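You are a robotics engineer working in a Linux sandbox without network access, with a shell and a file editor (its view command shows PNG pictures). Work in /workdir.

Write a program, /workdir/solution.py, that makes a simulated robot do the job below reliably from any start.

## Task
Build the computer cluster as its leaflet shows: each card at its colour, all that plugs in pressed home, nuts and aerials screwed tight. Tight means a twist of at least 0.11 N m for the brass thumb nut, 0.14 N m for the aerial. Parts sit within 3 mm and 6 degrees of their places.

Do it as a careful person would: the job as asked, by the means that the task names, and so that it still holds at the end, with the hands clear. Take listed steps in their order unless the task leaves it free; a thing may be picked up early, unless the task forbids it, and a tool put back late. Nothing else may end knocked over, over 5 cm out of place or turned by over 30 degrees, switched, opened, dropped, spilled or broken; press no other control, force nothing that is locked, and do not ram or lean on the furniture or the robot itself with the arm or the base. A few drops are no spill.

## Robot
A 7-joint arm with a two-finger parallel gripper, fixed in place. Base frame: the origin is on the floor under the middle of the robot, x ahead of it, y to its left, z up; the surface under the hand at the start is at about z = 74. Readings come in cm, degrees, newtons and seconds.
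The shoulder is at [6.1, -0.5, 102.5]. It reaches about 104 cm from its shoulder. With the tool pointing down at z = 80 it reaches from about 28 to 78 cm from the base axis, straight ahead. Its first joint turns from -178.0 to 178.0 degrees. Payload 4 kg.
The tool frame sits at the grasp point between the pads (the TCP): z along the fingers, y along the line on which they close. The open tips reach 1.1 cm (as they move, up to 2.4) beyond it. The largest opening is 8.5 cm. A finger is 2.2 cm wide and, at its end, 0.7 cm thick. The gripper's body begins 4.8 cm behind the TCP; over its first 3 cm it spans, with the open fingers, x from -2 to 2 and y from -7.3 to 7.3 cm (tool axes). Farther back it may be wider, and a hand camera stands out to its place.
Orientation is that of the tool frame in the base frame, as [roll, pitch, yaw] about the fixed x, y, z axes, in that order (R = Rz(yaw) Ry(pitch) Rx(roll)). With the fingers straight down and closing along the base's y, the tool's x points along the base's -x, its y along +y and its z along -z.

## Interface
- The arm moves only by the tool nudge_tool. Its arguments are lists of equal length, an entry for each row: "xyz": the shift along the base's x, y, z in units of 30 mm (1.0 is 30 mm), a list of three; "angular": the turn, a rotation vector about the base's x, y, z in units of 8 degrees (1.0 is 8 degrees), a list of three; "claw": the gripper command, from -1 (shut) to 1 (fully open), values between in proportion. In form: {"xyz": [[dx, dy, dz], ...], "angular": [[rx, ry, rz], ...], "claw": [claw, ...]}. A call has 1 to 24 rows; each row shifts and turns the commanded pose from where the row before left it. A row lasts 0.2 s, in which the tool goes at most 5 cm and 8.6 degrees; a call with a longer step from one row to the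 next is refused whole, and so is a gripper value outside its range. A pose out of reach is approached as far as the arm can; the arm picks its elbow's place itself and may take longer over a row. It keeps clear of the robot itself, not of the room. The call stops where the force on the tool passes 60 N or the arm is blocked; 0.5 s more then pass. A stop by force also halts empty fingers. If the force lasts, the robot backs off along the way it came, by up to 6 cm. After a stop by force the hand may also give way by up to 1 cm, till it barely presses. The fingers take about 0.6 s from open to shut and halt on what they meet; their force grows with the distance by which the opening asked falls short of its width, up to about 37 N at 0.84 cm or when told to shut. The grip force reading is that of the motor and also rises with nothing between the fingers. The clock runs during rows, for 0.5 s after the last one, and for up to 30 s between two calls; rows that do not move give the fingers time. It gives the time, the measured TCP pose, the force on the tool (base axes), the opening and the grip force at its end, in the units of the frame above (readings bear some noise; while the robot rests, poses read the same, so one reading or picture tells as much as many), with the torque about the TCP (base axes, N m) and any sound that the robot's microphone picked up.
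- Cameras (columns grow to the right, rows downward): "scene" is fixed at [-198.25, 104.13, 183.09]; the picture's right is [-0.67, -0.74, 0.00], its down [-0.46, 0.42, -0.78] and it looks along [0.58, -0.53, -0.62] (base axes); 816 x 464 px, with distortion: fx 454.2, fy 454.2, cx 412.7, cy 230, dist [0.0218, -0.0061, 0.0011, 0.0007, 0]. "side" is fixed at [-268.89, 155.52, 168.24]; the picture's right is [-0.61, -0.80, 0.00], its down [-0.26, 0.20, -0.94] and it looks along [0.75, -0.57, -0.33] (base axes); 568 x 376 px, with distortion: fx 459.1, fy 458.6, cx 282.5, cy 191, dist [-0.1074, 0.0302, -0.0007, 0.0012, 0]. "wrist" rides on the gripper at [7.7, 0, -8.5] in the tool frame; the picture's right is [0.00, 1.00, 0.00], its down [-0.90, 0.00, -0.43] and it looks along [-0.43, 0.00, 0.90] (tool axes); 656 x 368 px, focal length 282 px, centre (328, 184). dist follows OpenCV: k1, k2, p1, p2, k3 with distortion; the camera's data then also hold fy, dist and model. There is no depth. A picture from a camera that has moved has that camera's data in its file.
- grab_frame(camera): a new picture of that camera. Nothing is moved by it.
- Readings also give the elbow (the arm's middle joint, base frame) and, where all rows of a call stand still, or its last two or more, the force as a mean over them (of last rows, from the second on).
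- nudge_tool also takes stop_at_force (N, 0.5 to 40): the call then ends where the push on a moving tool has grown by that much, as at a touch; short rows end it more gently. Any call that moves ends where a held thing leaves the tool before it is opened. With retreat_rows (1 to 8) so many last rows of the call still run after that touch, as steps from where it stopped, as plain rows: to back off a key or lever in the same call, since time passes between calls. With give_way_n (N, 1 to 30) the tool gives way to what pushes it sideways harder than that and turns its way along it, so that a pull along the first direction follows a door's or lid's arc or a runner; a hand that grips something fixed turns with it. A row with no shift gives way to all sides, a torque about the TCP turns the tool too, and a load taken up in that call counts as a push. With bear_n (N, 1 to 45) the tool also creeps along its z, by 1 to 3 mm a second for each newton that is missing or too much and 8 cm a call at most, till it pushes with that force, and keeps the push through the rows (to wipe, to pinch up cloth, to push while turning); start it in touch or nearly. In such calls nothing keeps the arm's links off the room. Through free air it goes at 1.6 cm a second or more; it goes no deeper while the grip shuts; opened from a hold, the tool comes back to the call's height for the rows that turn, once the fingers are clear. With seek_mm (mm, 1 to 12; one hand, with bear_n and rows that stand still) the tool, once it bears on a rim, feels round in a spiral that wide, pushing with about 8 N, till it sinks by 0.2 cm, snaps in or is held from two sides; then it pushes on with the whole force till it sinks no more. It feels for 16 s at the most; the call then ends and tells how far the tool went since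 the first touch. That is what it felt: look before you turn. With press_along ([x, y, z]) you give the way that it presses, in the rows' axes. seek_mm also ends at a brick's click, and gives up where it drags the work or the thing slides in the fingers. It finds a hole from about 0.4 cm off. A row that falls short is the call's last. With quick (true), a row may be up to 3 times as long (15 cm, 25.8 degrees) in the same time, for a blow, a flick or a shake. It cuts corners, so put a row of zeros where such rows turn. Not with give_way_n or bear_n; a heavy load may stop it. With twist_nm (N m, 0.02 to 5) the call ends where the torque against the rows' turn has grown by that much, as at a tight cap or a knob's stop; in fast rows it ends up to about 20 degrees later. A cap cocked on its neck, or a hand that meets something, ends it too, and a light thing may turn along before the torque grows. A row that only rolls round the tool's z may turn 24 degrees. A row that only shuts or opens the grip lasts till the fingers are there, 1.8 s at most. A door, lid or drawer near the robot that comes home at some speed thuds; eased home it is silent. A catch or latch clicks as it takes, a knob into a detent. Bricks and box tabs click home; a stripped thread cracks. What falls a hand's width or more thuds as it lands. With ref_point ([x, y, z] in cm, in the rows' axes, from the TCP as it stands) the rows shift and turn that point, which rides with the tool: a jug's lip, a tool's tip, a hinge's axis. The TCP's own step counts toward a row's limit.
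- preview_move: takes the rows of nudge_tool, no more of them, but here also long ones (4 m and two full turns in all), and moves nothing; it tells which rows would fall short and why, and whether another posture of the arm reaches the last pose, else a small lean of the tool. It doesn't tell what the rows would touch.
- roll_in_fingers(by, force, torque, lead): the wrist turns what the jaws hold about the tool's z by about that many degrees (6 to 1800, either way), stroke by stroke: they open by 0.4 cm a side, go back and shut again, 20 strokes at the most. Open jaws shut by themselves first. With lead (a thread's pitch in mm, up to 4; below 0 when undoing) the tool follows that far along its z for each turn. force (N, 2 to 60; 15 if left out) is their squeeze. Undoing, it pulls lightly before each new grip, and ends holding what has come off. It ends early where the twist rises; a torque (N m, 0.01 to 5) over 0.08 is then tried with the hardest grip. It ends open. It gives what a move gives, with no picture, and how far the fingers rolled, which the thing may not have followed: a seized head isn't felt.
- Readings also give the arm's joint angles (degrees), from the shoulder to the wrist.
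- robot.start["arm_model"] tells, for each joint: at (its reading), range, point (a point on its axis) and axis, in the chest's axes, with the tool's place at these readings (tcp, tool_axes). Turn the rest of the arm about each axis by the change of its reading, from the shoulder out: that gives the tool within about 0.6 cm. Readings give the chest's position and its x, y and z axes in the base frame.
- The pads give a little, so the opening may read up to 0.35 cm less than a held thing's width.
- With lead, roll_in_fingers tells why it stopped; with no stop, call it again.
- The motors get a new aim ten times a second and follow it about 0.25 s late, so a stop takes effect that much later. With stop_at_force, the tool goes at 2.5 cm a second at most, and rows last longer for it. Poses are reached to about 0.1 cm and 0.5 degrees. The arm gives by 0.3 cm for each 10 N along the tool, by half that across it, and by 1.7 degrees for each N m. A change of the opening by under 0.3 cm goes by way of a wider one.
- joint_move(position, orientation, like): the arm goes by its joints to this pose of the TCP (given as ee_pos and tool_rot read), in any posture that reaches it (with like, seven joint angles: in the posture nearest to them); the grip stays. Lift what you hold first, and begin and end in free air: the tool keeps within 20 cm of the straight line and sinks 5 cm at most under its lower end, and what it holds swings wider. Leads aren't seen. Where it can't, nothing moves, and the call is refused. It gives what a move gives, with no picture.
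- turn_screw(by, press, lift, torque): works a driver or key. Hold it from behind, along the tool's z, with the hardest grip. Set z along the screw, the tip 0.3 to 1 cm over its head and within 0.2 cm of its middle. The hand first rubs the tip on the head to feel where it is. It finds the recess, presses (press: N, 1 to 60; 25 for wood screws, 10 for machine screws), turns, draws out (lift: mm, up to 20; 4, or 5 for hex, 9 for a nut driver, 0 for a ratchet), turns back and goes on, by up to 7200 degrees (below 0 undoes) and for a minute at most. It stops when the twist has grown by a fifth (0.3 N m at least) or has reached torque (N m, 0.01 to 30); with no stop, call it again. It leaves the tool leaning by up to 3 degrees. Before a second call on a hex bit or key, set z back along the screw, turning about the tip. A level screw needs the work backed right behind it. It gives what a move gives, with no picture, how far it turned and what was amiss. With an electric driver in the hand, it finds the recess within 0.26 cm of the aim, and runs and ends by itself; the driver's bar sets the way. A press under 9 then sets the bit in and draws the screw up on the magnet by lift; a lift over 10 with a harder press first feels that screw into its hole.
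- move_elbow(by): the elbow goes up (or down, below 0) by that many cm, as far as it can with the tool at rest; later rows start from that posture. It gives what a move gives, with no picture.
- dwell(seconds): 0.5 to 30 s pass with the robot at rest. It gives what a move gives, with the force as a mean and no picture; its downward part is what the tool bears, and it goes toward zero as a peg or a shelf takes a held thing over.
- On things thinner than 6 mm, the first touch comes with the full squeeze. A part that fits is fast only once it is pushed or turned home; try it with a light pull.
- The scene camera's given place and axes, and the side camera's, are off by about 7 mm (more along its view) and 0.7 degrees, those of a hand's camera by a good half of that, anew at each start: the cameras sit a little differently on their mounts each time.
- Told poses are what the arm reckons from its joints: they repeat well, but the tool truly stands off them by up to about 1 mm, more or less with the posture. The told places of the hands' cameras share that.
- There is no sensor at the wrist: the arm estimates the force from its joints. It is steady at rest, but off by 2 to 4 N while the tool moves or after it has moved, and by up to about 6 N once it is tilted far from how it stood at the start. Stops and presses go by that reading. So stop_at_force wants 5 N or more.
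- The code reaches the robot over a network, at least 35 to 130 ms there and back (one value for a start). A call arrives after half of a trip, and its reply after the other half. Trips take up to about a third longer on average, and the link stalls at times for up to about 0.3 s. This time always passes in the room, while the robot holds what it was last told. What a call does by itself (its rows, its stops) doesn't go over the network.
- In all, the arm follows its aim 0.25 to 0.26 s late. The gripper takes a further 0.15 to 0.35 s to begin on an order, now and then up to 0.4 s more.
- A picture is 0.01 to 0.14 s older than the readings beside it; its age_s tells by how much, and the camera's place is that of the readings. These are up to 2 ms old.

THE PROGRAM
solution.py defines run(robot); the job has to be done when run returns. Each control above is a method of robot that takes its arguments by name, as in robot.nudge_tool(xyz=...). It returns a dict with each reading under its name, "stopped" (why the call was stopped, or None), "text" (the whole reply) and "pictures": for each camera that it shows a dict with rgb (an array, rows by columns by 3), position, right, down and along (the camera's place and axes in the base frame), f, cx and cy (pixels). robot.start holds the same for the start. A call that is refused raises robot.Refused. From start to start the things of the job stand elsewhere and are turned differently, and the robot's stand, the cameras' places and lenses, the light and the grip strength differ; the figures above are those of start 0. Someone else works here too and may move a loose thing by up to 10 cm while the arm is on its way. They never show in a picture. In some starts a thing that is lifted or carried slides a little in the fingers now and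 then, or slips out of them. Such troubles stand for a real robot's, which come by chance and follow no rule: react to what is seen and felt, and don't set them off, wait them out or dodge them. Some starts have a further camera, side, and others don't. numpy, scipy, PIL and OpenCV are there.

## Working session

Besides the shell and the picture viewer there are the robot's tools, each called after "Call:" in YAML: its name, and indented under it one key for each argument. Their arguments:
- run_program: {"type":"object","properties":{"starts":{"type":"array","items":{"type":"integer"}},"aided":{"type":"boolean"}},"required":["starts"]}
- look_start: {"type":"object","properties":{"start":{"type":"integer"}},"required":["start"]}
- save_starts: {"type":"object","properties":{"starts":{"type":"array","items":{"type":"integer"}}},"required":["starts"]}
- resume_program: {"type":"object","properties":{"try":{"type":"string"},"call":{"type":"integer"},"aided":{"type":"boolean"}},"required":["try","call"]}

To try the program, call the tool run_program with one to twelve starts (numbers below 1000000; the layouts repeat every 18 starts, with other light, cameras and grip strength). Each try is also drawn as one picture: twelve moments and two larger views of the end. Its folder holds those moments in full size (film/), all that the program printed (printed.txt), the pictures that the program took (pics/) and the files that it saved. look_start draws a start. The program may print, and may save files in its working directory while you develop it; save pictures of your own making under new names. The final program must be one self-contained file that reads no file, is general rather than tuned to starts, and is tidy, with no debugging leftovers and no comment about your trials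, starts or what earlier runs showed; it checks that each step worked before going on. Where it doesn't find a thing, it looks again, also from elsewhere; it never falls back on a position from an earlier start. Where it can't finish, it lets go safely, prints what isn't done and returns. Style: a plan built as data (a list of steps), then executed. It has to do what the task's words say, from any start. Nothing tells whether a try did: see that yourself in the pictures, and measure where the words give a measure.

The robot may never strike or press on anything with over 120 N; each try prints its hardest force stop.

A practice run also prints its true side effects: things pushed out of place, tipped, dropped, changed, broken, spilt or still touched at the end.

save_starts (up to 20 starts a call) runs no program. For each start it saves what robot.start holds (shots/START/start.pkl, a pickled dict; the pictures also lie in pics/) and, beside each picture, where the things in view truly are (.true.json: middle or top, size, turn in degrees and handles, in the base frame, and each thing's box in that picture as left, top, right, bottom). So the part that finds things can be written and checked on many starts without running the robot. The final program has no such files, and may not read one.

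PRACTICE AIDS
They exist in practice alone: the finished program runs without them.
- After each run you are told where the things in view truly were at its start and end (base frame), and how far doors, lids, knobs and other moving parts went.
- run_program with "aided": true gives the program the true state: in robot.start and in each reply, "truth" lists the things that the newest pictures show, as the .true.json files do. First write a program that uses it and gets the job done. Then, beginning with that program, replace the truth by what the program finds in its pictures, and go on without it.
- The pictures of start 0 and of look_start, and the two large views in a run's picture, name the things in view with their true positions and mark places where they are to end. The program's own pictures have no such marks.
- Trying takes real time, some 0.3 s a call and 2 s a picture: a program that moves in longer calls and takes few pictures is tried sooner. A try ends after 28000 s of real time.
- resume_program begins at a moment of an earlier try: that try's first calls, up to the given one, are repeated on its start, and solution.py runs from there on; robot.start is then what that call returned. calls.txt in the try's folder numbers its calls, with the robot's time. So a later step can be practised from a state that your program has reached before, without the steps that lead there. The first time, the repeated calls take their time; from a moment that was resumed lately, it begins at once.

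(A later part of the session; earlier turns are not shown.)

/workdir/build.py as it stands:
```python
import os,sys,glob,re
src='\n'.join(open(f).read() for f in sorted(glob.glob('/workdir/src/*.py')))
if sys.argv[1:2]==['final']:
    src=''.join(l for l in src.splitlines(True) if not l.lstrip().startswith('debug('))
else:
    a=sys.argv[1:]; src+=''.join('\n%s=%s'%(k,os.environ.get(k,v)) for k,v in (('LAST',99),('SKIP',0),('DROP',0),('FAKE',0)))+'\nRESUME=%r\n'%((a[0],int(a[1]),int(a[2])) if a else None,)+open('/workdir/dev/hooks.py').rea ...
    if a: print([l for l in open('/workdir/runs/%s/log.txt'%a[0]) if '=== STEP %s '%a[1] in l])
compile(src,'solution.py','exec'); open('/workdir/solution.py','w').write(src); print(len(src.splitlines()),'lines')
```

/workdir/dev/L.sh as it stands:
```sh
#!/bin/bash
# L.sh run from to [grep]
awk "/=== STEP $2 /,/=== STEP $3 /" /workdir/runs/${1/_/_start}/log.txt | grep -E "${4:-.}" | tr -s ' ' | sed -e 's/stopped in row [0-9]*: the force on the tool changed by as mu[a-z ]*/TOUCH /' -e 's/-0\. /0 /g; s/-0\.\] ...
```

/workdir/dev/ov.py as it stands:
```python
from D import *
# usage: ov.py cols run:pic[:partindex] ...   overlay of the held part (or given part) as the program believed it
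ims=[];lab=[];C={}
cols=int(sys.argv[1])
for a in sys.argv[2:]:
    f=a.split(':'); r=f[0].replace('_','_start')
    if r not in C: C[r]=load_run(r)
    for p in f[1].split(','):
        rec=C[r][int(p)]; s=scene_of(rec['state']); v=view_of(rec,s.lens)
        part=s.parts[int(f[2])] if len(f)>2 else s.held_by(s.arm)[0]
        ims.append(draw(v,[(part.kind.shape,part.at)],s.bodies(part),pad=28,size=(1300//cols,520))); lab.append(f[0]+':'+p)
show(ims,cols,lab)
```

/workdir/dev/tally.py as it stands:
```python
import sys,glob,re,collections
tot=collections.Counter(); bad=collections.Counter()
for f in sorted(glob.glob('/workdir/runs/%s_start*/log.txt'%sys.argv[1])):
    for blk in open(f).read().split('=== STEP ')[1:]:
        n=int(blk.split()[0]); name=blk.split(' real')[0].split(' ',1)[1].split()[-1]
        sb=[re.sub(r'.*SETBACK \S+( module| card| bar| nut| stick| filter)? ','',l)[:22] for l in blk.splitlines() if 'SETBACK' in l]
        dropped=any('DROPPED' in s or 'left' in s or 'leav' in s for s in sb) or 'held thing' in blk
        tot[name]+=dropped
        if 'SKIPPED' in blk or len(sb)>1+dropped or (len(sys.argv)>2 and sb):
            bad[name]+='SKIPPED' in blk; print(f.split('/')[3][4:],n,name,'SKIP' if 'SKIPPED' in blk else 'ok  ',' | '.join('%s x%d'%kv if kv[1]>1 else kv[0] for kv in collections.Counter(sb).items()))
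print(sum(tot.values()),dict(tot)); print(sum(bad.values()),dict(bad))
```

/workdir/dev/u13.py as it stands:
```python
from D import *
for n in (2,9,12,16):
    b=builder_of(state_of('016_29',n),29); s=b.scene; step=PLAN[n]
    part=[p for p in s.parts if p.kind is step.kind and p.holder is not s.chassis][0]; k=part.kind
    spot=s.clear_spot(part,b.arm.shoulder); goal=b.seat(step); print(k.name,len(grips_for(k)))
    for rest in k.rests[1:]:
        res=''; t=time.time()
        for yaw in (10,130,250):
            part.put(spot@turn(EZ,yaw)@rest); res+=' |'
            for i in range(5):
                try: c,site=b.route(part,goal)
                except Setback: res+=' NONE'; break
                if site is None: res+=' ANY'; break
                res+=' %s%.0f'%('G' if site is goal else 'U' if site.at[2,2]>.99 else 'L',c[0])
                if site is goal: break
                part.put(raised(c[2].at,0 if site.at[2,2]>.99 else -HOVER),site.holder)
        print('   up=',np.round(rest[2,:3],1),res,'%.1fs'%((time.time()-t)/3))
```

```bash
cd /workdir/dev; sed -i 's/for n in (2,9,12,16)/for n in (0,1,2,3,4,9,10,12,16,17)/; s/state_of(.016_29.,n)/state_of("016_29",min(n,18))/' u13.py; time timeout 550 python u13.py
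```

```text
power module 1344
   up= [0.  0.6 0.8]  | G3 | U2 G2 | G3 1.1s
   up= [1. 0. 0.]  | U4 G2 | U5 G2 | L0 U4 G2 7.7s
   up= [0. 1. 0.]  | U6 G2 | L4 G3 | U9 G2 4.1s
   up= [-0.  0. -1.]  | L4 U5 G2 | L4 U5 G2 | L6 U4 G2 11.0s
radio module 1344
   up= [0. 1. 0.]  | U6 G2 | L3 G3 | U8 G2 4.1s
   up= [-1.  0.  0.]  | L3 G3 | U5 G2 | U4 G2 7.3s
   up= [0.  0.7 0.7]  | G3 | U3 G2 | G3 1.0s
   up= [0.5 0.  0.8]  | G3 | G3 | U1 G2 1.4s
   up= [-0.  0. -1.]  | L4 U5 G2 | L5 U5 G2 | L4 U5 G2 7.8s
dust filter 2844
   up= [-0. -1.  0.]  | L0 G6 | G6 | L0 G6 9.1s
   up= [-0.  0. -1.]  | L5 G6 | L4 G7 | L5 G6 8.0s
   up= [1. 0. 0.]  | U9 G1 | L8 L4 G7 | L2 G13 4.3s
fan 2808
   up= [-1.  0.  0.]  | L2 U5 G3 | U5 G3 | U5 G3 3.9s
drive 2844
   up= [0. 1. 0.]  | G8 | L1 G7 | G6 3.0s
   up= [-1.  0.  0.]  | L2 G10 | G10 | G11 0.8s
   up= [-0.  0. -1.]  | L4 G7 | L4 G7 | L4 G7 7.6s
blue card 2040
   up= [0.  0.4 0.9]  | G3 | U1 G2 | G3 1.0s
   up= [0. 1. 0.]  | G9 | L4 L4 U4 G2 | G9 6.2s
   up= [ 0.  0. -1.]  | L4 L3 G3 | L5 U4 G2 | L4 L3 G3 15.1s
   up= [1.  0.  0.1]  | G8 | G7 | L3 G8 0.6s
   up= [-1.  0.  0.]  | L3 G10 | L3 G10 | L3 G10 1.8s
   up= [-0. -1.  0.]  | L0 U4 G2 | U4 G2 | L0 U4 G2 8.1s
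locking bar 830
   up= [0. 1. 0.]  | ANY | ANY | ANY 2.2s
   up= [-1.  0.  0.]  | U7 G2 | U9 G2 | U7 G2 1.2s
thumb nut 916
   up= [ 1.  -0.3  0. ]  | U8 G1 | G7 | G6 4.3s
   up= [-0.  0. -1.]  | L5 G7 | L5 G7 | L5 G7 11.9s
boot stick 1008
   up= [0. 1. 0.]  | G7 | L1 U5 G1 | G7 2.3s
   up= [-1.  0.  0.]  | L2 U8 G1 | L2 U8 G1 | U8 G1 3.1s
   up= [-0.  0. -1.]  | L5 U5 G1 | L4 U5 G1 | L5 U5 G1 8.0s
aerial 498
   up= [ 0.7  0.7 -0. ]  | U5 G0 | L1 U5 G0 | U5 G0 1.6s
   up= [-0.  0. -1.]  | L4 U5 G0 | L4 U5 G0 | L4 U5 G0 6.4s
real	7m50.016s
user	7m45.230s
sys	0m0.143s
```

```bash
cd /workdir; rm -rf runs/*/pics data/insp.pkl.old; SKIP=5 DROP=0.5 python build.py
```

```text
2235 lines
```

Call:
run_program:
  starts: [109,110,111,112,113,114,115,116,117]
  aided: true

```text
start 109: the program ran to its end; ended at 1814 s after 932 calls; force stops 0; side effects: none; picture: runs/018_start109/film.png
truly, at the start (base frame, cm): cluster chassis middle [52.3, 36.8, 79.6], turned -45.0 degrees; dust filter middle [79.1, 22.1, 77.9], turned -45.0 degrees; cluster fan middle [63.6, 18.3, 77.0], turned -59.0 degrees; locking bar middle [37.7, 28.1, 74.4], turned -29.0 degrees; red computer card middle [39.6, 58.7, 78.6], turned -45.0 degrees; boot stick middle [20.8, 49.9, 76.2], turned -45.0 degrees; yellow computer card middle [34.5, 63.8, 78.6], turned -45.0 degrees; boot stick middle [23.2, 47.5, 76.2], turned -45.0 degrees; green computer card middle [42.2, 56.1, 78.6], turned -45.0 degrees; boot stick middle [25.6, 45.1, 76.2], turned -45.0 degrees; blue computer card middle [37.1, 61.2, 78.6], turned -45.0 degrees; boot stick middle [28.0, 42.7, 76.2], turned -45.0 degrees; storage drive middle [73.4, 27.7, 78.3], turned -45.0 degrees; storage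 drive middle [76.2, 24.9, 78.3], turned -45.0 degrees; power module middle [44.2, 20.5, 75.7], turned 176.0 degrees; radio module middle [73.1, 5.7, 75.3], turned -7.0 degrees
truly, at the end (base frame, cm): cluster chassis middle [52.4, 36.5, 79.6], turned -45.0 degrees; dust filter middle [43.0, 46.0, 78.6], turned -45.0 degrees; cluster fan middle [45.3, 43.7, 78.1], turned 135.0 degrees; locking bar middle [51.4, 35.6, 84.0], turned -45.0 degrees; red computer card middle [49.1, 39.9, 79.4], turned -45.0 degrees; boot stick middle [54.6, 36.3, 84.6], turned -46.0 degrees; yellow computer card middle [51.4, 37.6, 79.4], turned -45.0 degrees; boot stick middle [52.4, 38.6, 84.6], turned -46.0 degrees; green computer card middle [53.6, 35.3, 79.4], turned -45.0 degrees; blue computer card middle [55.9, 33.0, 79.4], turned -45.0 degrees; boot stick middle [56.9, 34.0, 84.6], turned -45.0 degrees; storage drive middle [61.8, 26.9, 79.0], turned -45.0 degrees; storage drive middle [59.7, 29.1, 79.0], turned 135.0 degrees; power module middle [43.9, 35.3, 76.9], turned 135.0 degrees; radio module middle [51.1, 27.9, 76.5], turned -45.0 degrees; brass thumb nut middle [56.9, 29.9, 85.5], turned -67.0 degrees

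start 110: the program crashed; ended at 1738 s after 875 calls; force stops 0; side effects: cl stick3 on the floor; picture: runs/018_start110/film.png
truly, at the start (base frame, cm): cluster chassis middle [48.8, 40.3, 79.6], turned -45.0 degrees; dust filter middle [75.5, 25.6, 77.9], turned -45.0 degrees; cluster fan middle [72.1, 41.0, 77.0], turned -68.0 degrees; locking bar middle [34.9, 35.8, 74.4], turned 134.0 degrees; red computer card middle [36.1, 62.2, 78.6], turned -45.0 degrees; boot stick middle [17.3, 53.5, 76.2], turned -45.0 degrees; yellow computer card middle [31.0, 67.3, 78.6], turned -45.0 degrees; boot stick middle [19.7, 51.1, 76.2], turned -45.0 degrees; green computer card middle [38.6, 59.7, 78.6], turned -45.0 degrees; boot stick middle [22.1, 48.6, 76.2], turned -45.0 degrees; blue computer card middle [33.5, 64.8, 78.6], turned -45.0 degrees; boot stick middle [24.5, 46.2, 76.2], turned -45.0 degrees; storage drive middle [69.9, 31.3, 78.3], turned -45.0 degrees; storage drive middle [72.7, 28.4, 78.3], turned -45.0 degrees; power module middle [52.7, 11.8, 75.3], turned -58.0 degrees; brass thumb nut middle [26.0, 36.5, 74.6], turned 175.0 degrees
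truly, at the end (base frame, cm): cluster chassis middle [48.7, 40.2, 79.6], turned -44.0 degrees; dust filter middle [39.2, 49.5, 78.6], turned -44.0 degrees; cluster fan middle [41.4, 47.3, 78.1], turned -44.0 degrees; locking bar middle [47.7, 39.2, 84.0], turned -44.0 degrees; red computer card middle [45.3, 43.5, 79.4], turned -45.0 degrees; yellow computer card middle [47.6, 41.3, 79.4], turned -44.0 degrees; boot stick middle [19.7, 51.1, 76.2], turned -45.0 degrees; green computer card middle [49.9, 39.0, 79.4], turned -44.0 degrees; blue computer card middle [52.2, 36.8, 79.4], turned -44.0 degrees; boot stick middle [8.1, 39.5, 0.4], turned 33.0 degrees; storage drive middle [58.3, 30.8, 79.0], turned -44.0 degrees; storage drive middle [56.2, 32.9, 79.0], turned 136.0 degrees; power module middle [40.2, 38.8, 76.9], turned -45.0 degrees; radio module middle [47.6, 31.6, 76.5], turned 136.0 degrees; aerial middle [67.9, 18.4, 78.9], turned -45.0 degrees; aerial middle [70.7, 15.6, 78.9], turned -45.0 degrees
Traceback (most recent call last):
  File "solution.py", line 2211, in run
    if not RESUME: return _run(Proxy(robot))
                          ~~~~^^^^^^^^^^^^^^
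  File "solution.py", line 2127, in run
    builder.carry_out(plan[0])
    ~~~~~~~~~~~~~~~~~^^^^^^^^^
  File "solution.py", line 2227, in co
    try: _co(self,step)
         ~~~^^^^^^^^^^^
  File "solution.py", line 2103, in carry_out
    return self.attempt(part, step, failures)
           ~~~~~~~~~~~~^^^^^^^^^^^^^^^^^^^^^^
  File "solution.py", line 2055, in attempt
    site = seat if part.holder is arm else self.fetch(part, seat)
                                           ~~~~~~~~~~^^^^^^^^^^^^
  File "solution.py", line 1916, in fetch
    self.scout.locate(part)
    ~~~~~~~~~~~~~~~~~^^^^^^
  File "solution.py", line 1718, in locate
    for score, at in scene.sightings(thing, views, centre, span):
                     ~~~~~~~~~~~~~~~^^^^^^^^^^^^^^^^^^^^^^^^^^^^
  File "solution.py", line 1227, in sightings
    found = search(table_map, thing.kind, self.loaded_shape(thing), others)
  File "solution.py", line 809, in search
    guesses = [(score, at, rest) for rest in rests for score, at in table_map.candidates(
                                                                    ~~~~~~~~~~~~~~~~~~~~^
  File "solution.py", line 788, in candidates
    layers = {key: np.pad(self.layer(*key[:2]), edge, constant_values=0.14) * key[2] for key in set(keys)}
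                          ~~~~~~~~~~^^^^^^^^^^
  File "solution.py", line 771, in layer
    return (total[..., 0] + 180 * unseen) / (total[..., 1] + 180)
            ~~~~~^^^^^^^^
IndexError: invalid index to scalar variable.

start 111: the program ran to its end; ended at 2128 s after 1123 calls; force stops 0; side effects: none; picture: runs/018_start111/film.png
truly, at the start (base frame, cm): cluster chassis middle [41.7, 47.4, 79.6], turned -45.0 degrees; dust filter middle [68.4, 32.7, 77.9], turned -45.0 degrees; cluster fan middle [59.0, 21.1, 77.0], turned 81.0 degrees; locking bar middle [14.7, 48.8, 74.4], turned -33.0 degrees; red computer card middle [29.0, 69.3, 78.6], turned -45.0 degrees; boot stick middle [10.2, 60.5, 76.2], turned -45.0 degrees; yellow computer card middle [23.9, 74.4, 78.6], turned -45.0 degrees; boot stick middle [12.6, 58.1, 76.2], turned -45.0 degrees; green computer card middle [31.6, 66.7, 78.6], turned -45.0 degrees; boot stick middle [15.0, 55.7, 76.2], turned -45.0 degrees; blue computer card middle [26.5, 71.8, 78.6], turned -45.0 degrees; boot stick middle [17.4, 53.3, 76.2], turned -45.0 degrees; storage drive middle [62.8, 38.3, 78.3], turned -45.0 degrees; storage drive middle [65.6, 35.5, 78.3], turned -45.0 degrees; power module middle [44.9, 17.6, 75.7], turned -125.0 degrees; radio module middle [66.4, 11.2, 75.3], turned -141.0 degrees
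truly, at the end (base frame, cm): cluster chassis middle [41.7, 47.4, 79.6], turned -45.0 degrees; dust filter middle [32.2, 56.9, 78.6], turned 135.0 degrees; cluster fan middle [34.5, 54.6, 78.1], turned -45.0 degrees; locking bar middle [40.8, 46.4, 84.0], turned -45.0 degrees; red computer card middle [38.4, 50.8, 79.4], turned -45.0 degrees; yellow computer card middle [40.6, 48.5, 79.4], turned -45.0 degrees; boot stick middle [39.4, 51.8, 84.6], turned -45.0 degrees; green computer card middle [42.9, 46.3, 79.4], turned -45.0 degrees; boot stick middle [43.9, 47.3, 84.6], turned -45.0 degrees; blue computer card middle [45.1, 44.0, 79.4], turned -45.0 degrees; boot stick middle [46.1, 45.1, 84.6], turned 135.0 degrees; storage drive middle [51.2, 37.9, 79.0], turned -46.0 degrees; storage drive middle [49.1, 40.0, 79.0], turned -45.0 degrees; power module middle [33.1, 46.2, 76.9], turned -45.0 degrees; radio module middle [40.5, 38.8, 76.5], turned -45.0 degrees; brass thumb nut middle [35.2, 51.9, 85.5], turned -136.0 degrees

start 112: the program ran to its end; ended at 1133 s after 641 calls; force stops 0; side effects: none; picture: runs/018_start112/film.png
truly, at the start (base frame, cm): cluster chassis middle [48.8, 33.2, 79.6], turned -45.0 degrees; dust filter middle [75.5, 18.5, 77.9], turned -45.0 degrees; cluster fan middle [57.3, -2.7, 77.0], turned -171.0 degrees; locking bar middle [27.6, 27.9, 74.4], turned 135.0 degrees; red computer card middle [36.1, 55.1, 78.6], turned -45.0 degrees; boot stick middle [17.3, 46.4, 76.2], turned -45.0 degrees; yellow computer card middle [31.0, 60.2, 78.6], turned -45.0 degrees; boot stick middle [19.7, 44.0, 76.2], turned -45.0 degrees; green computer card middle [38.6, 52.6, 78.6], turned -45.0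 degrees; boot stick middle [22.1, 41.6, 76.2], turned -45.0 degrees; blue computer card middle [33.5, 57.7, 78.6], turned -45.0 degrees; boot stick middle [24.5, 39.2, 76.2], turned -45.0 degrees; storage drive middle [69.9, 24.2, 78.3], turned -45.0 degrees; storage drive middle [72.7, 21.4, 78.3], turned -45.0 degrees; power module middle [74.2, -0.4, 75.7], turned -100.0 degrees; radio module middle [50.3, 8.2, 75.3], turned -101.0 degrees
truly, at the end (base frame, cm): cluster chassis middle [48.7, 33.1, 79.6], turned -45.0 degrees; dust filter middle [39.3, 42.7, 78.6], turned -46.0 degrees; cluster fan middle [41.6, 40.3, 78.1], turned -45.0 degrees; locking bar middle [47.7, 32.1, 84.0], turned -45.0 degrees; red computer card middle [45.4, 36.5, 79.4], turned -45.0 degrees; boot stick middle [46.4, 37.5, 84.6], turned -45.0 degrees; yellow computer card middle [47.7, 34.2, 79.4], turned -45.0 degrees; boot stick middle [48.7, 35.2, 84.6], turned -46.0 degrees; green computer card middle [49.9, 31.9, 79.4], turned -45.0 degrees; boot stick middle [51.0, 33.0, 84.6], turned -46.0 degrees; blue computer card middle [52.2, 29.6, 79.4], turned -45.0 degrees; boot stick middle [53.2, 30.6, 84.6], turned -45.0 degrees; storage drive middle [58.1, 23.6, 79.0], turned -46.0 degrees; storage drive middle [56.0, 25.7, 79.0], turned -46.0 degrees; power module middle [40.2, 31.9, 76.9], turned -45.0 degrees; radio module middle [47.5, 24.5, 76.5], turned 135.0 degrees

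start 113: the program ran to its end; ended at 3391 s after 1709 calls; force stops 0; side effects: none; picture: runs/018_start113/film.png
truly, at the start (base frame, cm): cluster chassis middle [55.9, 33.2, 79.6], turned -45.0 degrees; dust filter middle [82.6, 18.5, 77.9], turned -45.0 degrees; cluster fan middle [86.3, 5.1, 77.0], turned 94.0 degrees; locking bar middle [48.4, 19.2, 74.4], turned -35.0 degrees; red computer card middle [43.2, 55.1, 78.6], turned -45.0 degrees; boot stick middle [24.3, 46.4, 76.2], turned -45.0 degrees; yellow computer card middle [38.1, 60.2, 78.6], turned -45.0 degrees; boot stick middle [26.7, 44.0, 76.2], turned -45.0 degrees; green computer card middle [45.7, 52.6, 78.6], turned -45.0 degrees; boot stick middle [29.1, 41.6, 76.2], turned -45.0 degrees; blue computer card middle [40.6, 57.7, 78.6], turned -45.0 degrees; boot stick middle [31.5, 39.2, 76.2], turned -45.0 degrees; storage drive middle [76.9, 24.2, 78.3], turned -45.0 degrees; storage drive middle [79.8, 21.4, 78.3], turned -45.0 degrees; power module middle [71.3, 15.9, 75.7], turned 113.0 degrees; brass thumb nut middle [36.3, 22.8, 74.6], turned 84.0 degrees
truly, at the end (base frame, cm): cluster chassis middle [55.6, 33.2, 79.6], turned -45.0 degrees; dust filter middle [46.2, 42.7, 78.6], turned 135.0 degrees; cluster fan middle [48.4, 40.4, 78.1], turned 135.0 degrees; locking bar middle [44.5, 22.7, 75.4], turned 31.0 degrees; red computer card middle [52.3, 36.6, 79.4], turned -45.0 degrees; boot stick middle [60.1, 30.8, 84.6], turned -45.0 degrees; yellow computer card middle [54.6, 34.3, 79.4], turned -45.0 degrees; boot stick middle [57.8, 33.1, 84.6], turned 135.0 degrees; green computer card middle [56.8, 32.1, 79.4], turned -45.0 degrees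; boot stick middle [55.5, 35.3, 84.6], turned -45.0 degrees; blue computer card middle [59.1, 29.8, 79.4], turned -45.0 degrees; boot stick middle [53.3, 37.6, 84.6], turned -45.0 degrees; storage drive middle [65.1, 23.7, 79.0], turned 135.0 degrees; storage drive middle [67.9, 29.5, 77.7], turned -43.0 degrees; power module middle [47.0, 32.0, 76.9], turned 135.0 degrees; radio module middle [54.4, 24.6, 76.5], turned -45.0 degrees
SKIPPED the drive could not be put in
SKIPPED the locking bar could not be put in

start 114: the program ran to its end; ended at 2527 s after 1305 calls; force stops 0; side effects: none; picture: runs/018_start114/film.png
truly, at the start (base frame, cm): cluster chassis middle [43.4, 33.7, 79.6], turned -25.0 degrees; dust filter middle [68.4, 18.5, 77.9], turned -45.0 degrees; cluster fan middle [60.5, -7.1, 77.0], turned 45.0 degrees; locking bar middle [32.9, 20.5, 74.4], turned -41.0 degrees; red computer card middle [29.0, 55.1, 78.6], turned -45.0 degrees; boot stick middle [10.2, 46.4, 76.2], turned -45.0 degrees; yellow computer card middle [23.9, 60.2, 78.6], turned -45.0 degrees; boot stick middle [12.6, 44.0, 76.2], turned -45.0 degrees; green computer card middle [31.6, 52.6, 78.6], turned -45.0 degrees; boot stick middle [15.0, 41.6, 76.2], turned -45.0 degrees; blue computer card middle [26.5, 57.7, 78.6], turned -45.0 degrees; boot stick middle [17.4, 39.2, 76.2], turned -45.0 degrees; storage drive middle [62.8, 24.2, 78.3], turned -45.0 degrees; storage drive middle [65.6, 21.4, 78.3], turned -45.0 degrees; power module middle [64.4, -1.1, 75.7], turned -94.0 degrees; radio module middle [48.4, -1.2, 75.3], turned 154.0 degrees
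truly, at the end (base frame, cm): cluster chassis middle [43.6, 33.4, 79.6], turned -25.0 degrees; dust filter middle [31.5, 39.2, 78.6], turned -25.0 degrees; cluster fan middle [34.4, 37.9, 78.1], turned 154.0 degrees; locking bar middle [43.0, 32.2, 84.0], turned -25.0 degrees; red computer card middle [39.4, 35.5, 79.4], turned -25.0 degrees; boot stick middle [45.7, 34.0, 84.6], turned -25.0 degrees; yellow computer card middle [42.2, 34.1, 79.4], turned -25.0 degrees; boot stick middle [21.6, 31.8, 74.4], turned -114.0 degrees; green computer card middle [45.1, 32.7, 79.4], turned -25.0 degrees; boot stick middle [42.9, 35.4, 84.6], turned -25.0 degrees; blue computer card middle [48.0, 31.4, 79.4], turned -26.0 degrees; boot stick middle [40.0, 36.8, 84.6], turned -25.0 degrees; storage drive middle [53.0, 29.0, 79.0], turned 155.0 degrees; storage drive middle [55.7, 27.7, 79.0], turned -25.0 degrees; power module middle [35.9, 29.5, 76.9], turned 155.0 degrees; radio module middle [45.3, 25.0, 76.5], turned 156.0 degrees
SKIPPED the boot stick could not be put in

start 115: the program ran to its end; ended at 1967 s after 992 calls; force stops 0; side effects: none; picture: runs/018_start115/film.png
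truly, at the start (base frame, cm): cluster chassis middle [45.3, 43.8, 79.6], turned -45.0 degrees; dust filter middle [72.0, 29.1, 77.9], turned -45.0 degrees; cluster fan middle [51.9, 59.3, 77.0], turned 37.0 degrees; locking bar middle [25.4, 35.3, 74.4], turned 132.0 degrees; red computer card middle [32.5, 65.7, 78.6], turned -45.0 degrees; boot stick middle [13.7, 57.0, 76.2], turned -45.0 degrees; yellow computer card middle [27.5, 70.8, 78.6], turned -45.0 degrees; boot stick middle [16.1, 54.6, 76.2], turned -45.0 degrees; green computer card middle [35.1, 63.2, 78.6], turned -45.0 degrees; boot stick middle [18.5, 52.2, 76.2], turned -45.0 degrees; blue computer card middle [30.0, 68.3, 78.6], turned -45.0 degrees; boot stick middle [20.9, 49.8, 76.2], turned -45.0 degrees; storage drive middle [66.3, 34.8, 78.3], turned -45.0 degrees; storage drive middle [69.2, 32.0, 78.3], turned -45.0 degrees; power module middle [58.0, 25.4, 75.7], turned 84.0 degrees; radio module middle [47.0, 24.2, 75.3], turned 135.0 degrees
truly, at the end (base frame, cm): cluster chassis middle [45.4, 43.9, 79.6], turned -45.0 degrees; dust filter middle [30.7, 38.0, 74.4], turned -45.0 degrees; cluster fan middle [38.2, 51.1, 78.1], turned -45.0 degrees; locking bar middle [44.4, 42.9, 84.0], turned 135.0 degrees; red computer card middle [42.1, 47.2, 79.4], turned -45.0 degrees; yellow computer card middle [44.3, 44.9, 79.4], turned -45.0 degrees; boot stick middle [45.3, 45.9, 84.6], turned -45.0 degrees; green computer card middle [46.6, 42.7, 79.4], turned -45.0 degrees; boot stick middle [49.9, 41.5, 84.6], turned 134.0 degrees; blue computer card middle [48.9, 40.4, 79.4], turned -45.0 degrees; boot stick middle [47.5, 43.6, 84.7], turned -45.0 degrees; storage drive middle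 [54.8, 34.3, 79.0], turned -45.0 degrees; storage drive middle [52.7, 36.5, 79.0], turned -45.0 degrees; power module middle [36.8, 42.7, 76.9], turned 135.0 degrees; radio module middle [44.2, 35.3, 76.5], turned 134.0 degrees; brass thumb nut middle [38.9, 48.4, 85.5], turned 9.0 degrees
SKIPPED the dust filter could not be put in

start 116: the program crashed; ended at 2347 s after 1193 calls; force stops 0; side effects: cl stick1 on the floor; picture: runs/018_start116/film.png
truly, at the start (base frame, cm): cluster chassis middle [38.2, 36.8, 79.6], turned -45.0 degrees; dust filter middle [64.9, 22.1, 77.9], turned -45.0 degrees; cluster fan middle [50.0, 19.5, 77.0], turned -151.0 degrees; locking bar middle [30.6, 24.3, 74.4], turned -48.0 degrees; red computer card middle [25.5, 58.7, 78.6], turned -45.0 degrees; boot stick middle [6.6, 49.9, 76.2], turned -45.0 degrees; yellow computer card middle [20.4, 63.8, 78.6], turned -45.0 degrees; boot stick middle [9.1, 47.5, 76.2], turned -45.0 degrees; green computer card middle [28.0, 56.1, 78.6], turned -45.0 degrees; boot stick middle [11.5, 45.1, 76.2], turned -45.0 degrees; blue computer card middle [22.9, 61.2, 78.6], turned -45.0 degrees; boot stick middle [13.9, 42.7, 76.2], turned -45.0 degrees; storage drive middle [59.3, 27.7, 78.3], turned -45.0 degrees; storage drive middle [62.1, 24.9, 78.3], turned -45.0 degrees; power module middle [39.9, 8.9, 75.7], turned 99.0 degrees; radio module middle [52.0, -2.7, 75.3], turned -50.0 degrees
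truly, at the end (base frame, cm): cluster chassis middle [38.3, 36.8, 79.6], turned -45.0 degrees; dust filter middle [28.8, 46.3, 78.6], turned -45.0 degrees; cluster fan middle [31.1, 44.0, 78.1], turned -45.0 degrees; locking bar middle [37.3, 35.8, 84.0], turned -45.0 degrees; red computer card middle [35.0, 40.2, 79.4], turned -45.0 degrees; boot stick middle [38.2, 39.0, 84.6], turned -45.0 degrees; yellow computer card middle [37.2, 37.9, 79.4], turned -45.0 degrees; green computer card middle [39.5, 35.6, 79.4], turned -45.0 degrees; blue computer card middle [41.7, 33.3, 79.4], turned -45.0 degrees; boot stick middle [40.5, 36.7, 84.6], turned -45.0 degrees; storage drive middle [47.7, 27.3, 79.0], turned -45.0 degrees; storage drive middle [45.6, 29.4, 79.0], turned -45.0 degrees; power module middle [29.7, 35.6, 76.9], turned 135.0 degrees; radio module middle [37.0, 28.2, 76.5], turned 135.0 degrees; brass thumb nut middle [31.8, 41.3, 85.5], turned -103.0 degrees; aerial middle [57.3, 14.8, 78.9], turned -45.0 degrees
Traceback (most recent call last):
  File "solution.py", line 2211, in run
    if not RESUME: return _run(Proxy(robot))
                          ~~~~^^^^^^^^^^^^^^
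  File "solution.py", line 2127, in run
    builder.carry_out(plan[0])
    ~~~~~~~~~~~~~~~~~^^^^^^^^^
  File "solution.py", line 2227, in co
    try: _co(self,step)
         ~~~^^^^^^^^^^^
  File "solution.py", line 2103, in carry_out
    return self.attempt(part, step, failures)
           ~~~~~~~~~~~~^^^^^^^^^^^^^^^^^^^^^^
  File "solution.py", line 2055, in attempt
    site = seat if part.holder is arm else self.fetch(part, seat)
                                           ~~~~~~~~~~^^^^^^^^^^^^
  File "solution.py", line 1916, in fetch
    self.scout.locate(part)
    ~~~~~~~~~~~~~~~~~^^^^^^
  File "solution.py", line 1718, in locate
    for score, at in scene.sightings(thing, views, centre, span):
                     ~~~~~~~~~~~~~~~^^^^^^^^^^^^^^^^^^^^^^^^^^^^
  File "solution.py", line 1227, in sightings
    found = search(table_map, thing.kind, self.loaded_shape(thing), others)
  File "solution.py", line 809, in search
    guesses = [(score, at, rest) for rest in rests for score, at in table_map.candidates(
                                                                    ~~~~~~~~~~~~~~~~~~~~^
  File "solution.py", line 788, in candidates
    layers = {key: np.pad(self.layer(*key[:2]), edge, constant_values=0.14) * key[2] for key in set(keys)}
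                          ~~~~~~~~~~^^^^^^^^^^
  File "solution.py", line 771, in layer
    return (total[..., 0] + 180 * unseen) / (total[..., 1] + 180)
            ~~~~~^^^^^^^^
IndexError: invalid index to scalar variable.

start 117: the program ran to its end; ended at 3107 s after 1534 calls; force stops 0; side effects: none; picture: runs/018_start117/film.png
truly, at the start (base frame, cm): cluster chassis middle [34.6, 40.3, 79.6], turned -45.0 degrees; dust filter middle [61.4, 25.6, 77.9], turned -45.0 degrees; cluster fan middle [73.5, 34.3, 77.0], turned -22.0 degrees; locking bar middle [25.0, 25.7, 74.4], turned 133.0 degrees; red computer card middle [21.9, 62.2, 78.6], turned -45.0 degrees; boot stick middle [3.1, 53.5, 76.2], turned -45.0 degrees; yellow computer card middle [16.8, 67.3, 78.6], turned -45.0 degrees; boot stick middle [5.5, 51.1, 76.2], turned -45.0 degrees; green computer card middle [24.5, 59.7, 78.6], turned -45.0 degrees; boot stick middle [7.9, 48.6, 76.2], turned -45.0 degrees; blue computer card middle [19.4, 64.8, 78.6], turned -45.0 degrees; boot stick middle [10.3, 46.2, 76.2], turned -45.0 degrees; storage drive middle [55.7, 31.3, 78.3], turned -45.0 degrees; storage drive middle [58.5, 28.4, 78.3], turned -45.0 degrees; power module middle [45.3, 21.9, 75.7], turned 161.0 degrees; radio module middle [51.0, 14.8, 75.3], turned 69.0 degrees
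truly, at the end (base frame, cm): cluster chassis middle [34.6, 40.3, 79.6], turned -45.0 degrees; dust filter middle [25.1, 49.7, 78.6], turned -45.0 degrees; cluster fan middle [27.4, 47.5, 78.1], turned 135.0 degrees; locking bar middle [33.7, 39.3, 84.0], turned 135.0 degrees; red computer card middle [31.3, 43.7, 79.4], turned -45.0 degrees; boot stick middle [34.5, 42.4, 84.6], turned 135.0 degrees; yellow computer card middle [33.5, 41.4, 79.4], turned -45.0 degrees; boot stick middle [39.0, 38.0, 84.6], turned -45.0 degrees; green computer card middle [49.1, 24.0, 74.9], turned 0.0 degrees; boot stick middle [32.2, 44.7, 84.6], turned -45.0 degrees; blue computer card middle [38.1, 36.9, 79.4], turned -45.0 degrees; storage drive middle [44.1, 30.8, 79.0], turned -45.0 degrees; storage drive middle [42.0, 32.9, 79.0], turned -45.0 degrees; power module middle [26.1, 39.1, 76.9], turned -45.0 degrees; radio module middle [33.4, 31.7, 76.5], turned -45.0 degrees; brass thumb nut middle [15.0, 52.4, 74.6], turned 72.0 degrees
SKIPPED the green card could not be put in
SKIPPED the thumb nut could not be put in
```

```bash
cd /workdir/dev; rm -rf ../runs/*/pics; python tally.py 018 | cut -c1-260; grep -c DROPPED ../runs/018*/log.txt | tr '\n' ' '; grep -h "unw" ../runs/018*/log.txt | wc -l
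```

```text
start111 9 card ok   it cannot be put there | it did not go in
start111 14 stick ok   it is not in its place | the fingers did not cl
start113 5 drive SKIP it cannot be put there | DROPPED | the fingers did not cl x2 | the drive was not foun
start113 8 card ok   DROPPED | no grip was found for  x2
start113 10 bar SKIP DROPPED | it could not be turned x2 | it was not where it ha x2
start114 3 fan ok   it cannot be put there | stopped in row 3: the  x3
start114 6 card ok   DROPPED | it has slipped | it did not go in
start114 16 stick SKIP DROPPED | it was not where it ha x3 | it has slipped
start115 2 filter SKIP DROPPED | stopped in row 6: the  x4
start116 13 stick ok   it was not where it ha | it could not be turned
start116 16 stick ok   it was not where it ha | no grip was found for 
start117 8 card SKIP DROPPED | the fingers did not cl | it could not be turned x3
start117 11 nut SKIP it is not in its place | the fingers did not cl x4
start117 13 stick ok   DROPPED | no grip was found for  x3
76 {'module': 9, 'filter': 5, 'fan': 7, 'drive': 6, 'card': 17, 'bar': 6, 'nut': 7, 'stick': 14, 'aerial': 5}
6 {'card': 1, 'stick': 1, 'drive': 1, 'bar': 1, 'fan': 0, 'filter': 1, 'nut': 1}
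../runs/018_start109/log.txt:18 ../runs/018_start110/log.txt:12 ../runs/018_start111/log.txt:20 ../runs/018_start112/log.txt:6 ../runs/018_start113/log.txt:22 ../runs/018_start114/log.txt:20 ../runs/018_start115/log.txt:18 ../runs/018_start116/log.txt:17 ../runs/018_start117/log.txt:16 12
```

```bash
cd /workdir/dev; ./L.sh 018_115 2 3 "plan|!|SETBACK|inspect|DROP|unw|gripped" | head -30; echo; ./L.sh 018_114 3 4 "plan|!|SETBACK|inspect|DROP|unw|gripped|held|imprint" | head -40; grep -h "unw" ../runs/018*/log.txt
```

```text
 189 p30 plan dust filter cost .77 w0.8 grip [0. .03 5.45] lean7 roll22 open2.6 c0.09 | lean7 roll-17 open2.6 c0.14 goal [35.85 53.34]
 199 p31 gripped dust filter .80 .80
 202 p32 DROPPED [35.62, 53.06, 94.96]
 202 p32 SETBACK dust filter DROPPED
 244 p41 inspect dust filter .72 at [30.04 56. 74.96] [.99 .16 -.02] d [0. 0. 0.] [0. 0 0.] ERR [.04 0. .06] yaw0 tilt91/91 [.72 .63 .72 .63]
 244 p41 plan dust filter cost 4.07 w6.0 grip [.25 0 3.5] lean9 roll7 open7.8 c1.45 | lean0 roll78 open7.2 c0.36 [1. 0. 0.] [33.2 35.58]
 269 p42 gripped dust filter 6.00 6.00
 295 p48 inspect dust filter .72 at [30.85 38. 74.42] [1. 0 0.] d [0 0 .01] [0. 0. 0] ERR [.15 0. .02] yaw0 tilt90/90 [.72]
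 295 p48 plan dust filter cost 10.25 w6.0 grip [.66 0. 5.15] lean60 roll-132 open6.8 c3.87 | lean30 roll60 open7.8 c2.57 goal [35.85 53.34]
 318 p49 ! nudge_tool - TOUCH [28.49, 40.54, 77.07] [-2.3, 1.0, 2.7] 6.84
 318 p49 SETBACK dust filter TOUCH ; the commanded pose now lies on the row's line, as far along as the tool got
 318 p49 plan dust filter cost 10.21 w6.0 grip [.66 0. 5.15] lean60 roll-132 open6.8 c3.84 | lean30 roll60 open7.8 c2.57 goal [35.85 53.34]
 330 p50 ! nudge_tool - TOUCH [28.61, 40.49, 76.96] [-1.3, .7, 3.5] 6.84
 330 p50 SETBACK dust filter TOUCH ; the commanded pose now lies on the row's line, as far along as the tool got
 330 p50 plan dust filter cost 10.20 w6.0 grip [.66 0. 5.15] lean60 roll-132 open6.8 c3.82 | lean30 roll60 open7.8 c2.57 goal [35.85 53.34]
 341 p51 ! nudge_tool - TOUCH [28.64, 40.48, 76.85] [.3, 1.3, .2] 6.84
 341 p51 SETBACK dust filter TOUCH ; the commanded pose now lies on the row's line, as far along as the tool got
 351 p53 inspect chassis .73 at [45.32 43.86 79.54] [0 0 1.] d [.66 -.65 .03] [0. .1 0] ERR [.02 .06 .04] yaw0 tilt0/0 [.73 .44]
 401 p65 inspect dust filter .70 at [30.87 38.02 74.41] [1. 0. 0.] d [0 0. 0.] [0. 0 0] ERR [.17 .02 .01] yaw-33 tilt90/90 [.7 .7]
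 401 p65 plan dust filter cost 10.27 w6.0 grip [.66 0. 5.15] lean60 roll-132 open6.8 c3.91 | lean30 roll60 open7.8 c2.56 goal [35.84 53.33]
 425 p66 ! nudge_tool - TOUCH [28.51, 40.44, 77.08] [-1.4, -.3, 5.2] 6.84
 425 p66 SETBACK dust filter TOUCH ; the commanded pose now lies on the row's line, as far along as the tool got

 296 p52 inspect fan .50 at [60.38 -7.22 76.97] [0. 0 1.] d [0 0 0.] [0. 0 -.1] ERR [-.12 -.12 -.03] yaw-1 tilt0/0 [.5 .5]
 296 p52 plan fan cost 3.09 w2.0 grip [0. 1.03 4.37] lean0 roll-37 open3.8 c0.02 | lean0 roll11 open2.5 c2.08 goal [34.17 37.93]
 308 p53 gripped fan 2.00 2.01
 309 p54 SETBACK fan it cannot be put there as it is held
 310 p54 ! nudge_tool - stopped in row 1: the held thing left the tool; the commande [61.03, -7.81, 83.81] [-2.1, .8, -.2] .00
 344 p63 inspect fan .55 at [59.25 -10.7 75.01] [-1. 0 0.] d [0. 0. 0.] [0 0 0] ERR [-.05 -.1 .01] yaw-28 tilt90/90 [.55 .55]
 344 p63 plan fan cost 5.56 w5.9 grip [.22 0 4.5] lean30 roll-17 open7.7 c0.74 | lean60 roll-103 open7.7 c3.08 [0. 0. 1.] [23.96 44.58]
 357 p64 ! nudge_tool - stopped in row 3: the arm was blocked (forearm on something [60.66, -11.17, 83.76] [-1.4, .7, 1.7] 7.69
 357 p64 SETBACK fan stopped in row 3: the arm was blocked (forearm on something outside); the commanded pose is now the measured one
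 357 p64 plan fan cost 5.56 w5.9 grip [.22 0 4.5] lean30 roll-17 open7.7 c0.74 | lean60 roll-103 open7.7 c3.08 [0. 0. 1.] [23.96 44.58]
 365 p65 ! nudge_tool - stopped in row 3: the arm was blocked (forearm on something [60.6, -11.08, 84.02] [-.3, .8, 1.4] 7.72
 365 p65 SETBACK fan stopped in row 3: the arm was blocked (forearm on something outside); the commanded pose is now the measured one
 365 p65 plan fan cost 5.56 w5.9 grip [.22 0 4.5] lean30 roll-17 open7.7 c0.74 | lean60 roll-103 open7.7 c3.08 [0. 0. 1.] [23.96 44.58]
 373 p66 ! nudge_tool - stopped in row 3: the arm was blocked (forearm on something [60.7, -11.15, 83.88] [.0, 1.0, .9] 7.72
 373 p66 SETBACK fan stopped in row 3: the arm was blocked (forearm on something outside); the commanded pose is now the measured one
 381 p68 inspect chassis .75 at [43.33 33.57 79.57] [0 0 1.] d [1.04 -.49 .05] [0. .1 0.] ERR [-.07 -.03 .07] yaw-0 tilt0/0 [.75 .38]
 429 p80 inspect fan .52 at [59.22 -10.72 75.] [-1. 0. 0.] d [0. 0. 0] [0 0. 0.] ERR [-.08 -.12 0] yaw-73 tilt90/90 [.52 .52]
 429 p80 plan fan cost 5.17 w5.9 grip [0. 0. 2.96] lean45 roll-87 open7.7 c1.75 | lean45 roll-42 open7.7 c1.68 [0. 0. 1.] [23.93 44.57]
 451 p81 gripped fan 5.88 6.01
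 463 p83 imprint [.04 .6 0.] .22 .22 .44
 463 p83 held fan .31 d [.04 0 .06] [0 .6 0.] ERR [-.16 -.1 .58] yaw0 tilt1/2
 468 p84 imprint [.48 2.4 2.] .48 .14 .48
 468 p84 held fan .44 d [.05 -.02 .5] [.1 1.8 -.1] ERR [-.02 .06 .18] yaw0 tilt2/2
 479 p85 unwind [37.1, 48.7, -46.5, 76.9, -158.8, -76.2, 118.2] [23.68 45.98 89.92]
 495 p85 unwound [42.8, 17.8, 1.1, 65.2, -.3, 96.7, .3]
 502 p87 inspect fan .49 at [23.97 44.63 76.95] [0 0 1.] d [0. .01 0] [0. 0 0.] ERR [.07 .03 -.05] yaw-1 tilt0/0 [.49 .49]
 502 p87 plan fan cost 3.13 w2.0 grip [0. 1.03 4.37] lean0 roll65 open3.8 c0.06 | lean0 roll11 open2.5 c2.08 goal [34.09 37.91]
 516 p88 gripped fan 2.00 2.01
 522 p90 imprint [-.08 .3 2.] .48 .48 .44
 522 p90 held fan .30 d [.03 0 -.07] [0. .3 0] ERR [0 -.04 .06] yaw-0 tilt0/1
 527 p91 imprint [-.12 .6 1.] .51 .51 .40
 527 p91 held fan .37 d [.04 0 -.03] [0. .3 0.] ERR [.01 .02 .04] yaw-0 tilt0/0
 244 p38 c108 unwind [95.7, 42.8, 45.6, 89.7, 162.6, -65.5, -109.0] [24.48 39.91 87.23]
 259 p38 c115 unwound [53.0, 18.0, 0.0, 65.0, -0.1, 97.0, 0.0]
1726 p266 c916 unwind [46.6, 63.7, 36.7, 136.4, -151.4, 86.1, 154.8] [11.11 59.49 81.42]
1738 p266 c922 unwound [53.5, 17.9, 0.4, 65.3, 0.0, 96.8, 0.3]
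 479 p85 c259 unwind [37.1, 48.7, -46.5, 76.9, -158.8, -76.2, 118.2] [23.68 45.98 89.92]
 495 p85 c266 unwound [42.8, 17.8, 1.1, 65.2, -0.3, 96.7, 0.3]
1086 p173 c561 unwind [77.1, 56.8, -29.0, 120.2, 138.4, 62.7, -152.4] [43.07 33.72 90.81]
1097 p173 c566 unwound [40.7, 18.2, -1.9, 64.8, 0.6, 97.2, -0.6]
 290 p50 c145 unwind [0.0, 48.0, -43.2, 79.1, -160.8, -72.2, 118.1] [48.54 19.98 87.91]
 305 p50 c152 unwound [54.5, 17.9, -0.5, 65.1, 0.2, 96.8, -0.3]
 628 p93 c308 unwind [108.5, 87.0, 81.8, 140.3, -143.1, 38.0, 59.3] [49.04 23.13 89.92]
 640 p93 c313 unwound [54.7, 17.7, 0.4, 65.4, -0.3, 96.6, 0.4]
```

```bash
cd /workdir/dev; python ov.py 2 018_115:49 018_114:64 ; sed -n 150,160p ../runs/018_start115/calls.txt | cut -c1-200; grep -n " c1[45][0-9] " ../runs/018_start115/log.txt | cut -c1-100 | head
```

```text
150 318.4 s nudge_tool
151 320.5 s nudge_tool
152 322.8 s move_elbow
153 324.1 s nudge_tool
154 324.2 s grab_frame
155 325.5 s nudge_tool
156 330.9 s nudge_tool
157 332.9 s nudge_tool
158 334.2 s nudge_tool
159 334.3 s grab_frame
160 335.8 s nudge_tool
99: 295 p48 c145 inspect dust filter 0.72 at [30.85 38.   74.42] [ 1. -0.  0.] d [-0.   -0.    0.01]
100: 295 p48 c145 plan dust filter cost 10.25 w6.0 grip [0.66 0.   5.15] lean60 roll-132 open6.8 c3.
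101: 311 p49 c148 follow dust filter 0.73 d [-0.02  0.07 -0.  ] [-0.  -0.  -0.2] ERR [0.13 0.08 0.02
102: 318 p49 c150   ! nudge_tool None stopped in row 6: the force on the tool changed by as much a [
103: 318 p49 c150 SETBACK dust filter stopped in row 6: the force on the tool changed by as much as 
104: 318 p49 c150 plan dust filter cost 10.21 w6.0 grip [0.66 0.   5.15] lean60 roll-132 open6.8 c3.
105: 324 p50 c154 follow dust filter 0.71 d [ 0.04 -0.   -0.  ] [-0.  -0.   0.2] ERR [0.16 0.07 0.02
106: 330 p50 c156   ! nudge_tool None stopped in row 6: the force on the tool changed by as much a [
107: 330 p50 c156 SETBACK dust filter stopped in row 6: the force on the tool changed by as much as 
108: 330 p50 c156 plan dust filter cost 10.20 w6.0 grip [0.66 0.   5.15] lean60 roll-132 open6.8 c3.Traceback (most recent call last):
  File "/workdir/dev/ov.py", line 10, in <module>
    part=s.parts[int(f[2])] if len(f)>2 else s.held_by(s.arm)[0]
                                             ~~~~~~~~~~~~~~~~^^^
IndexError: list index out of range
```

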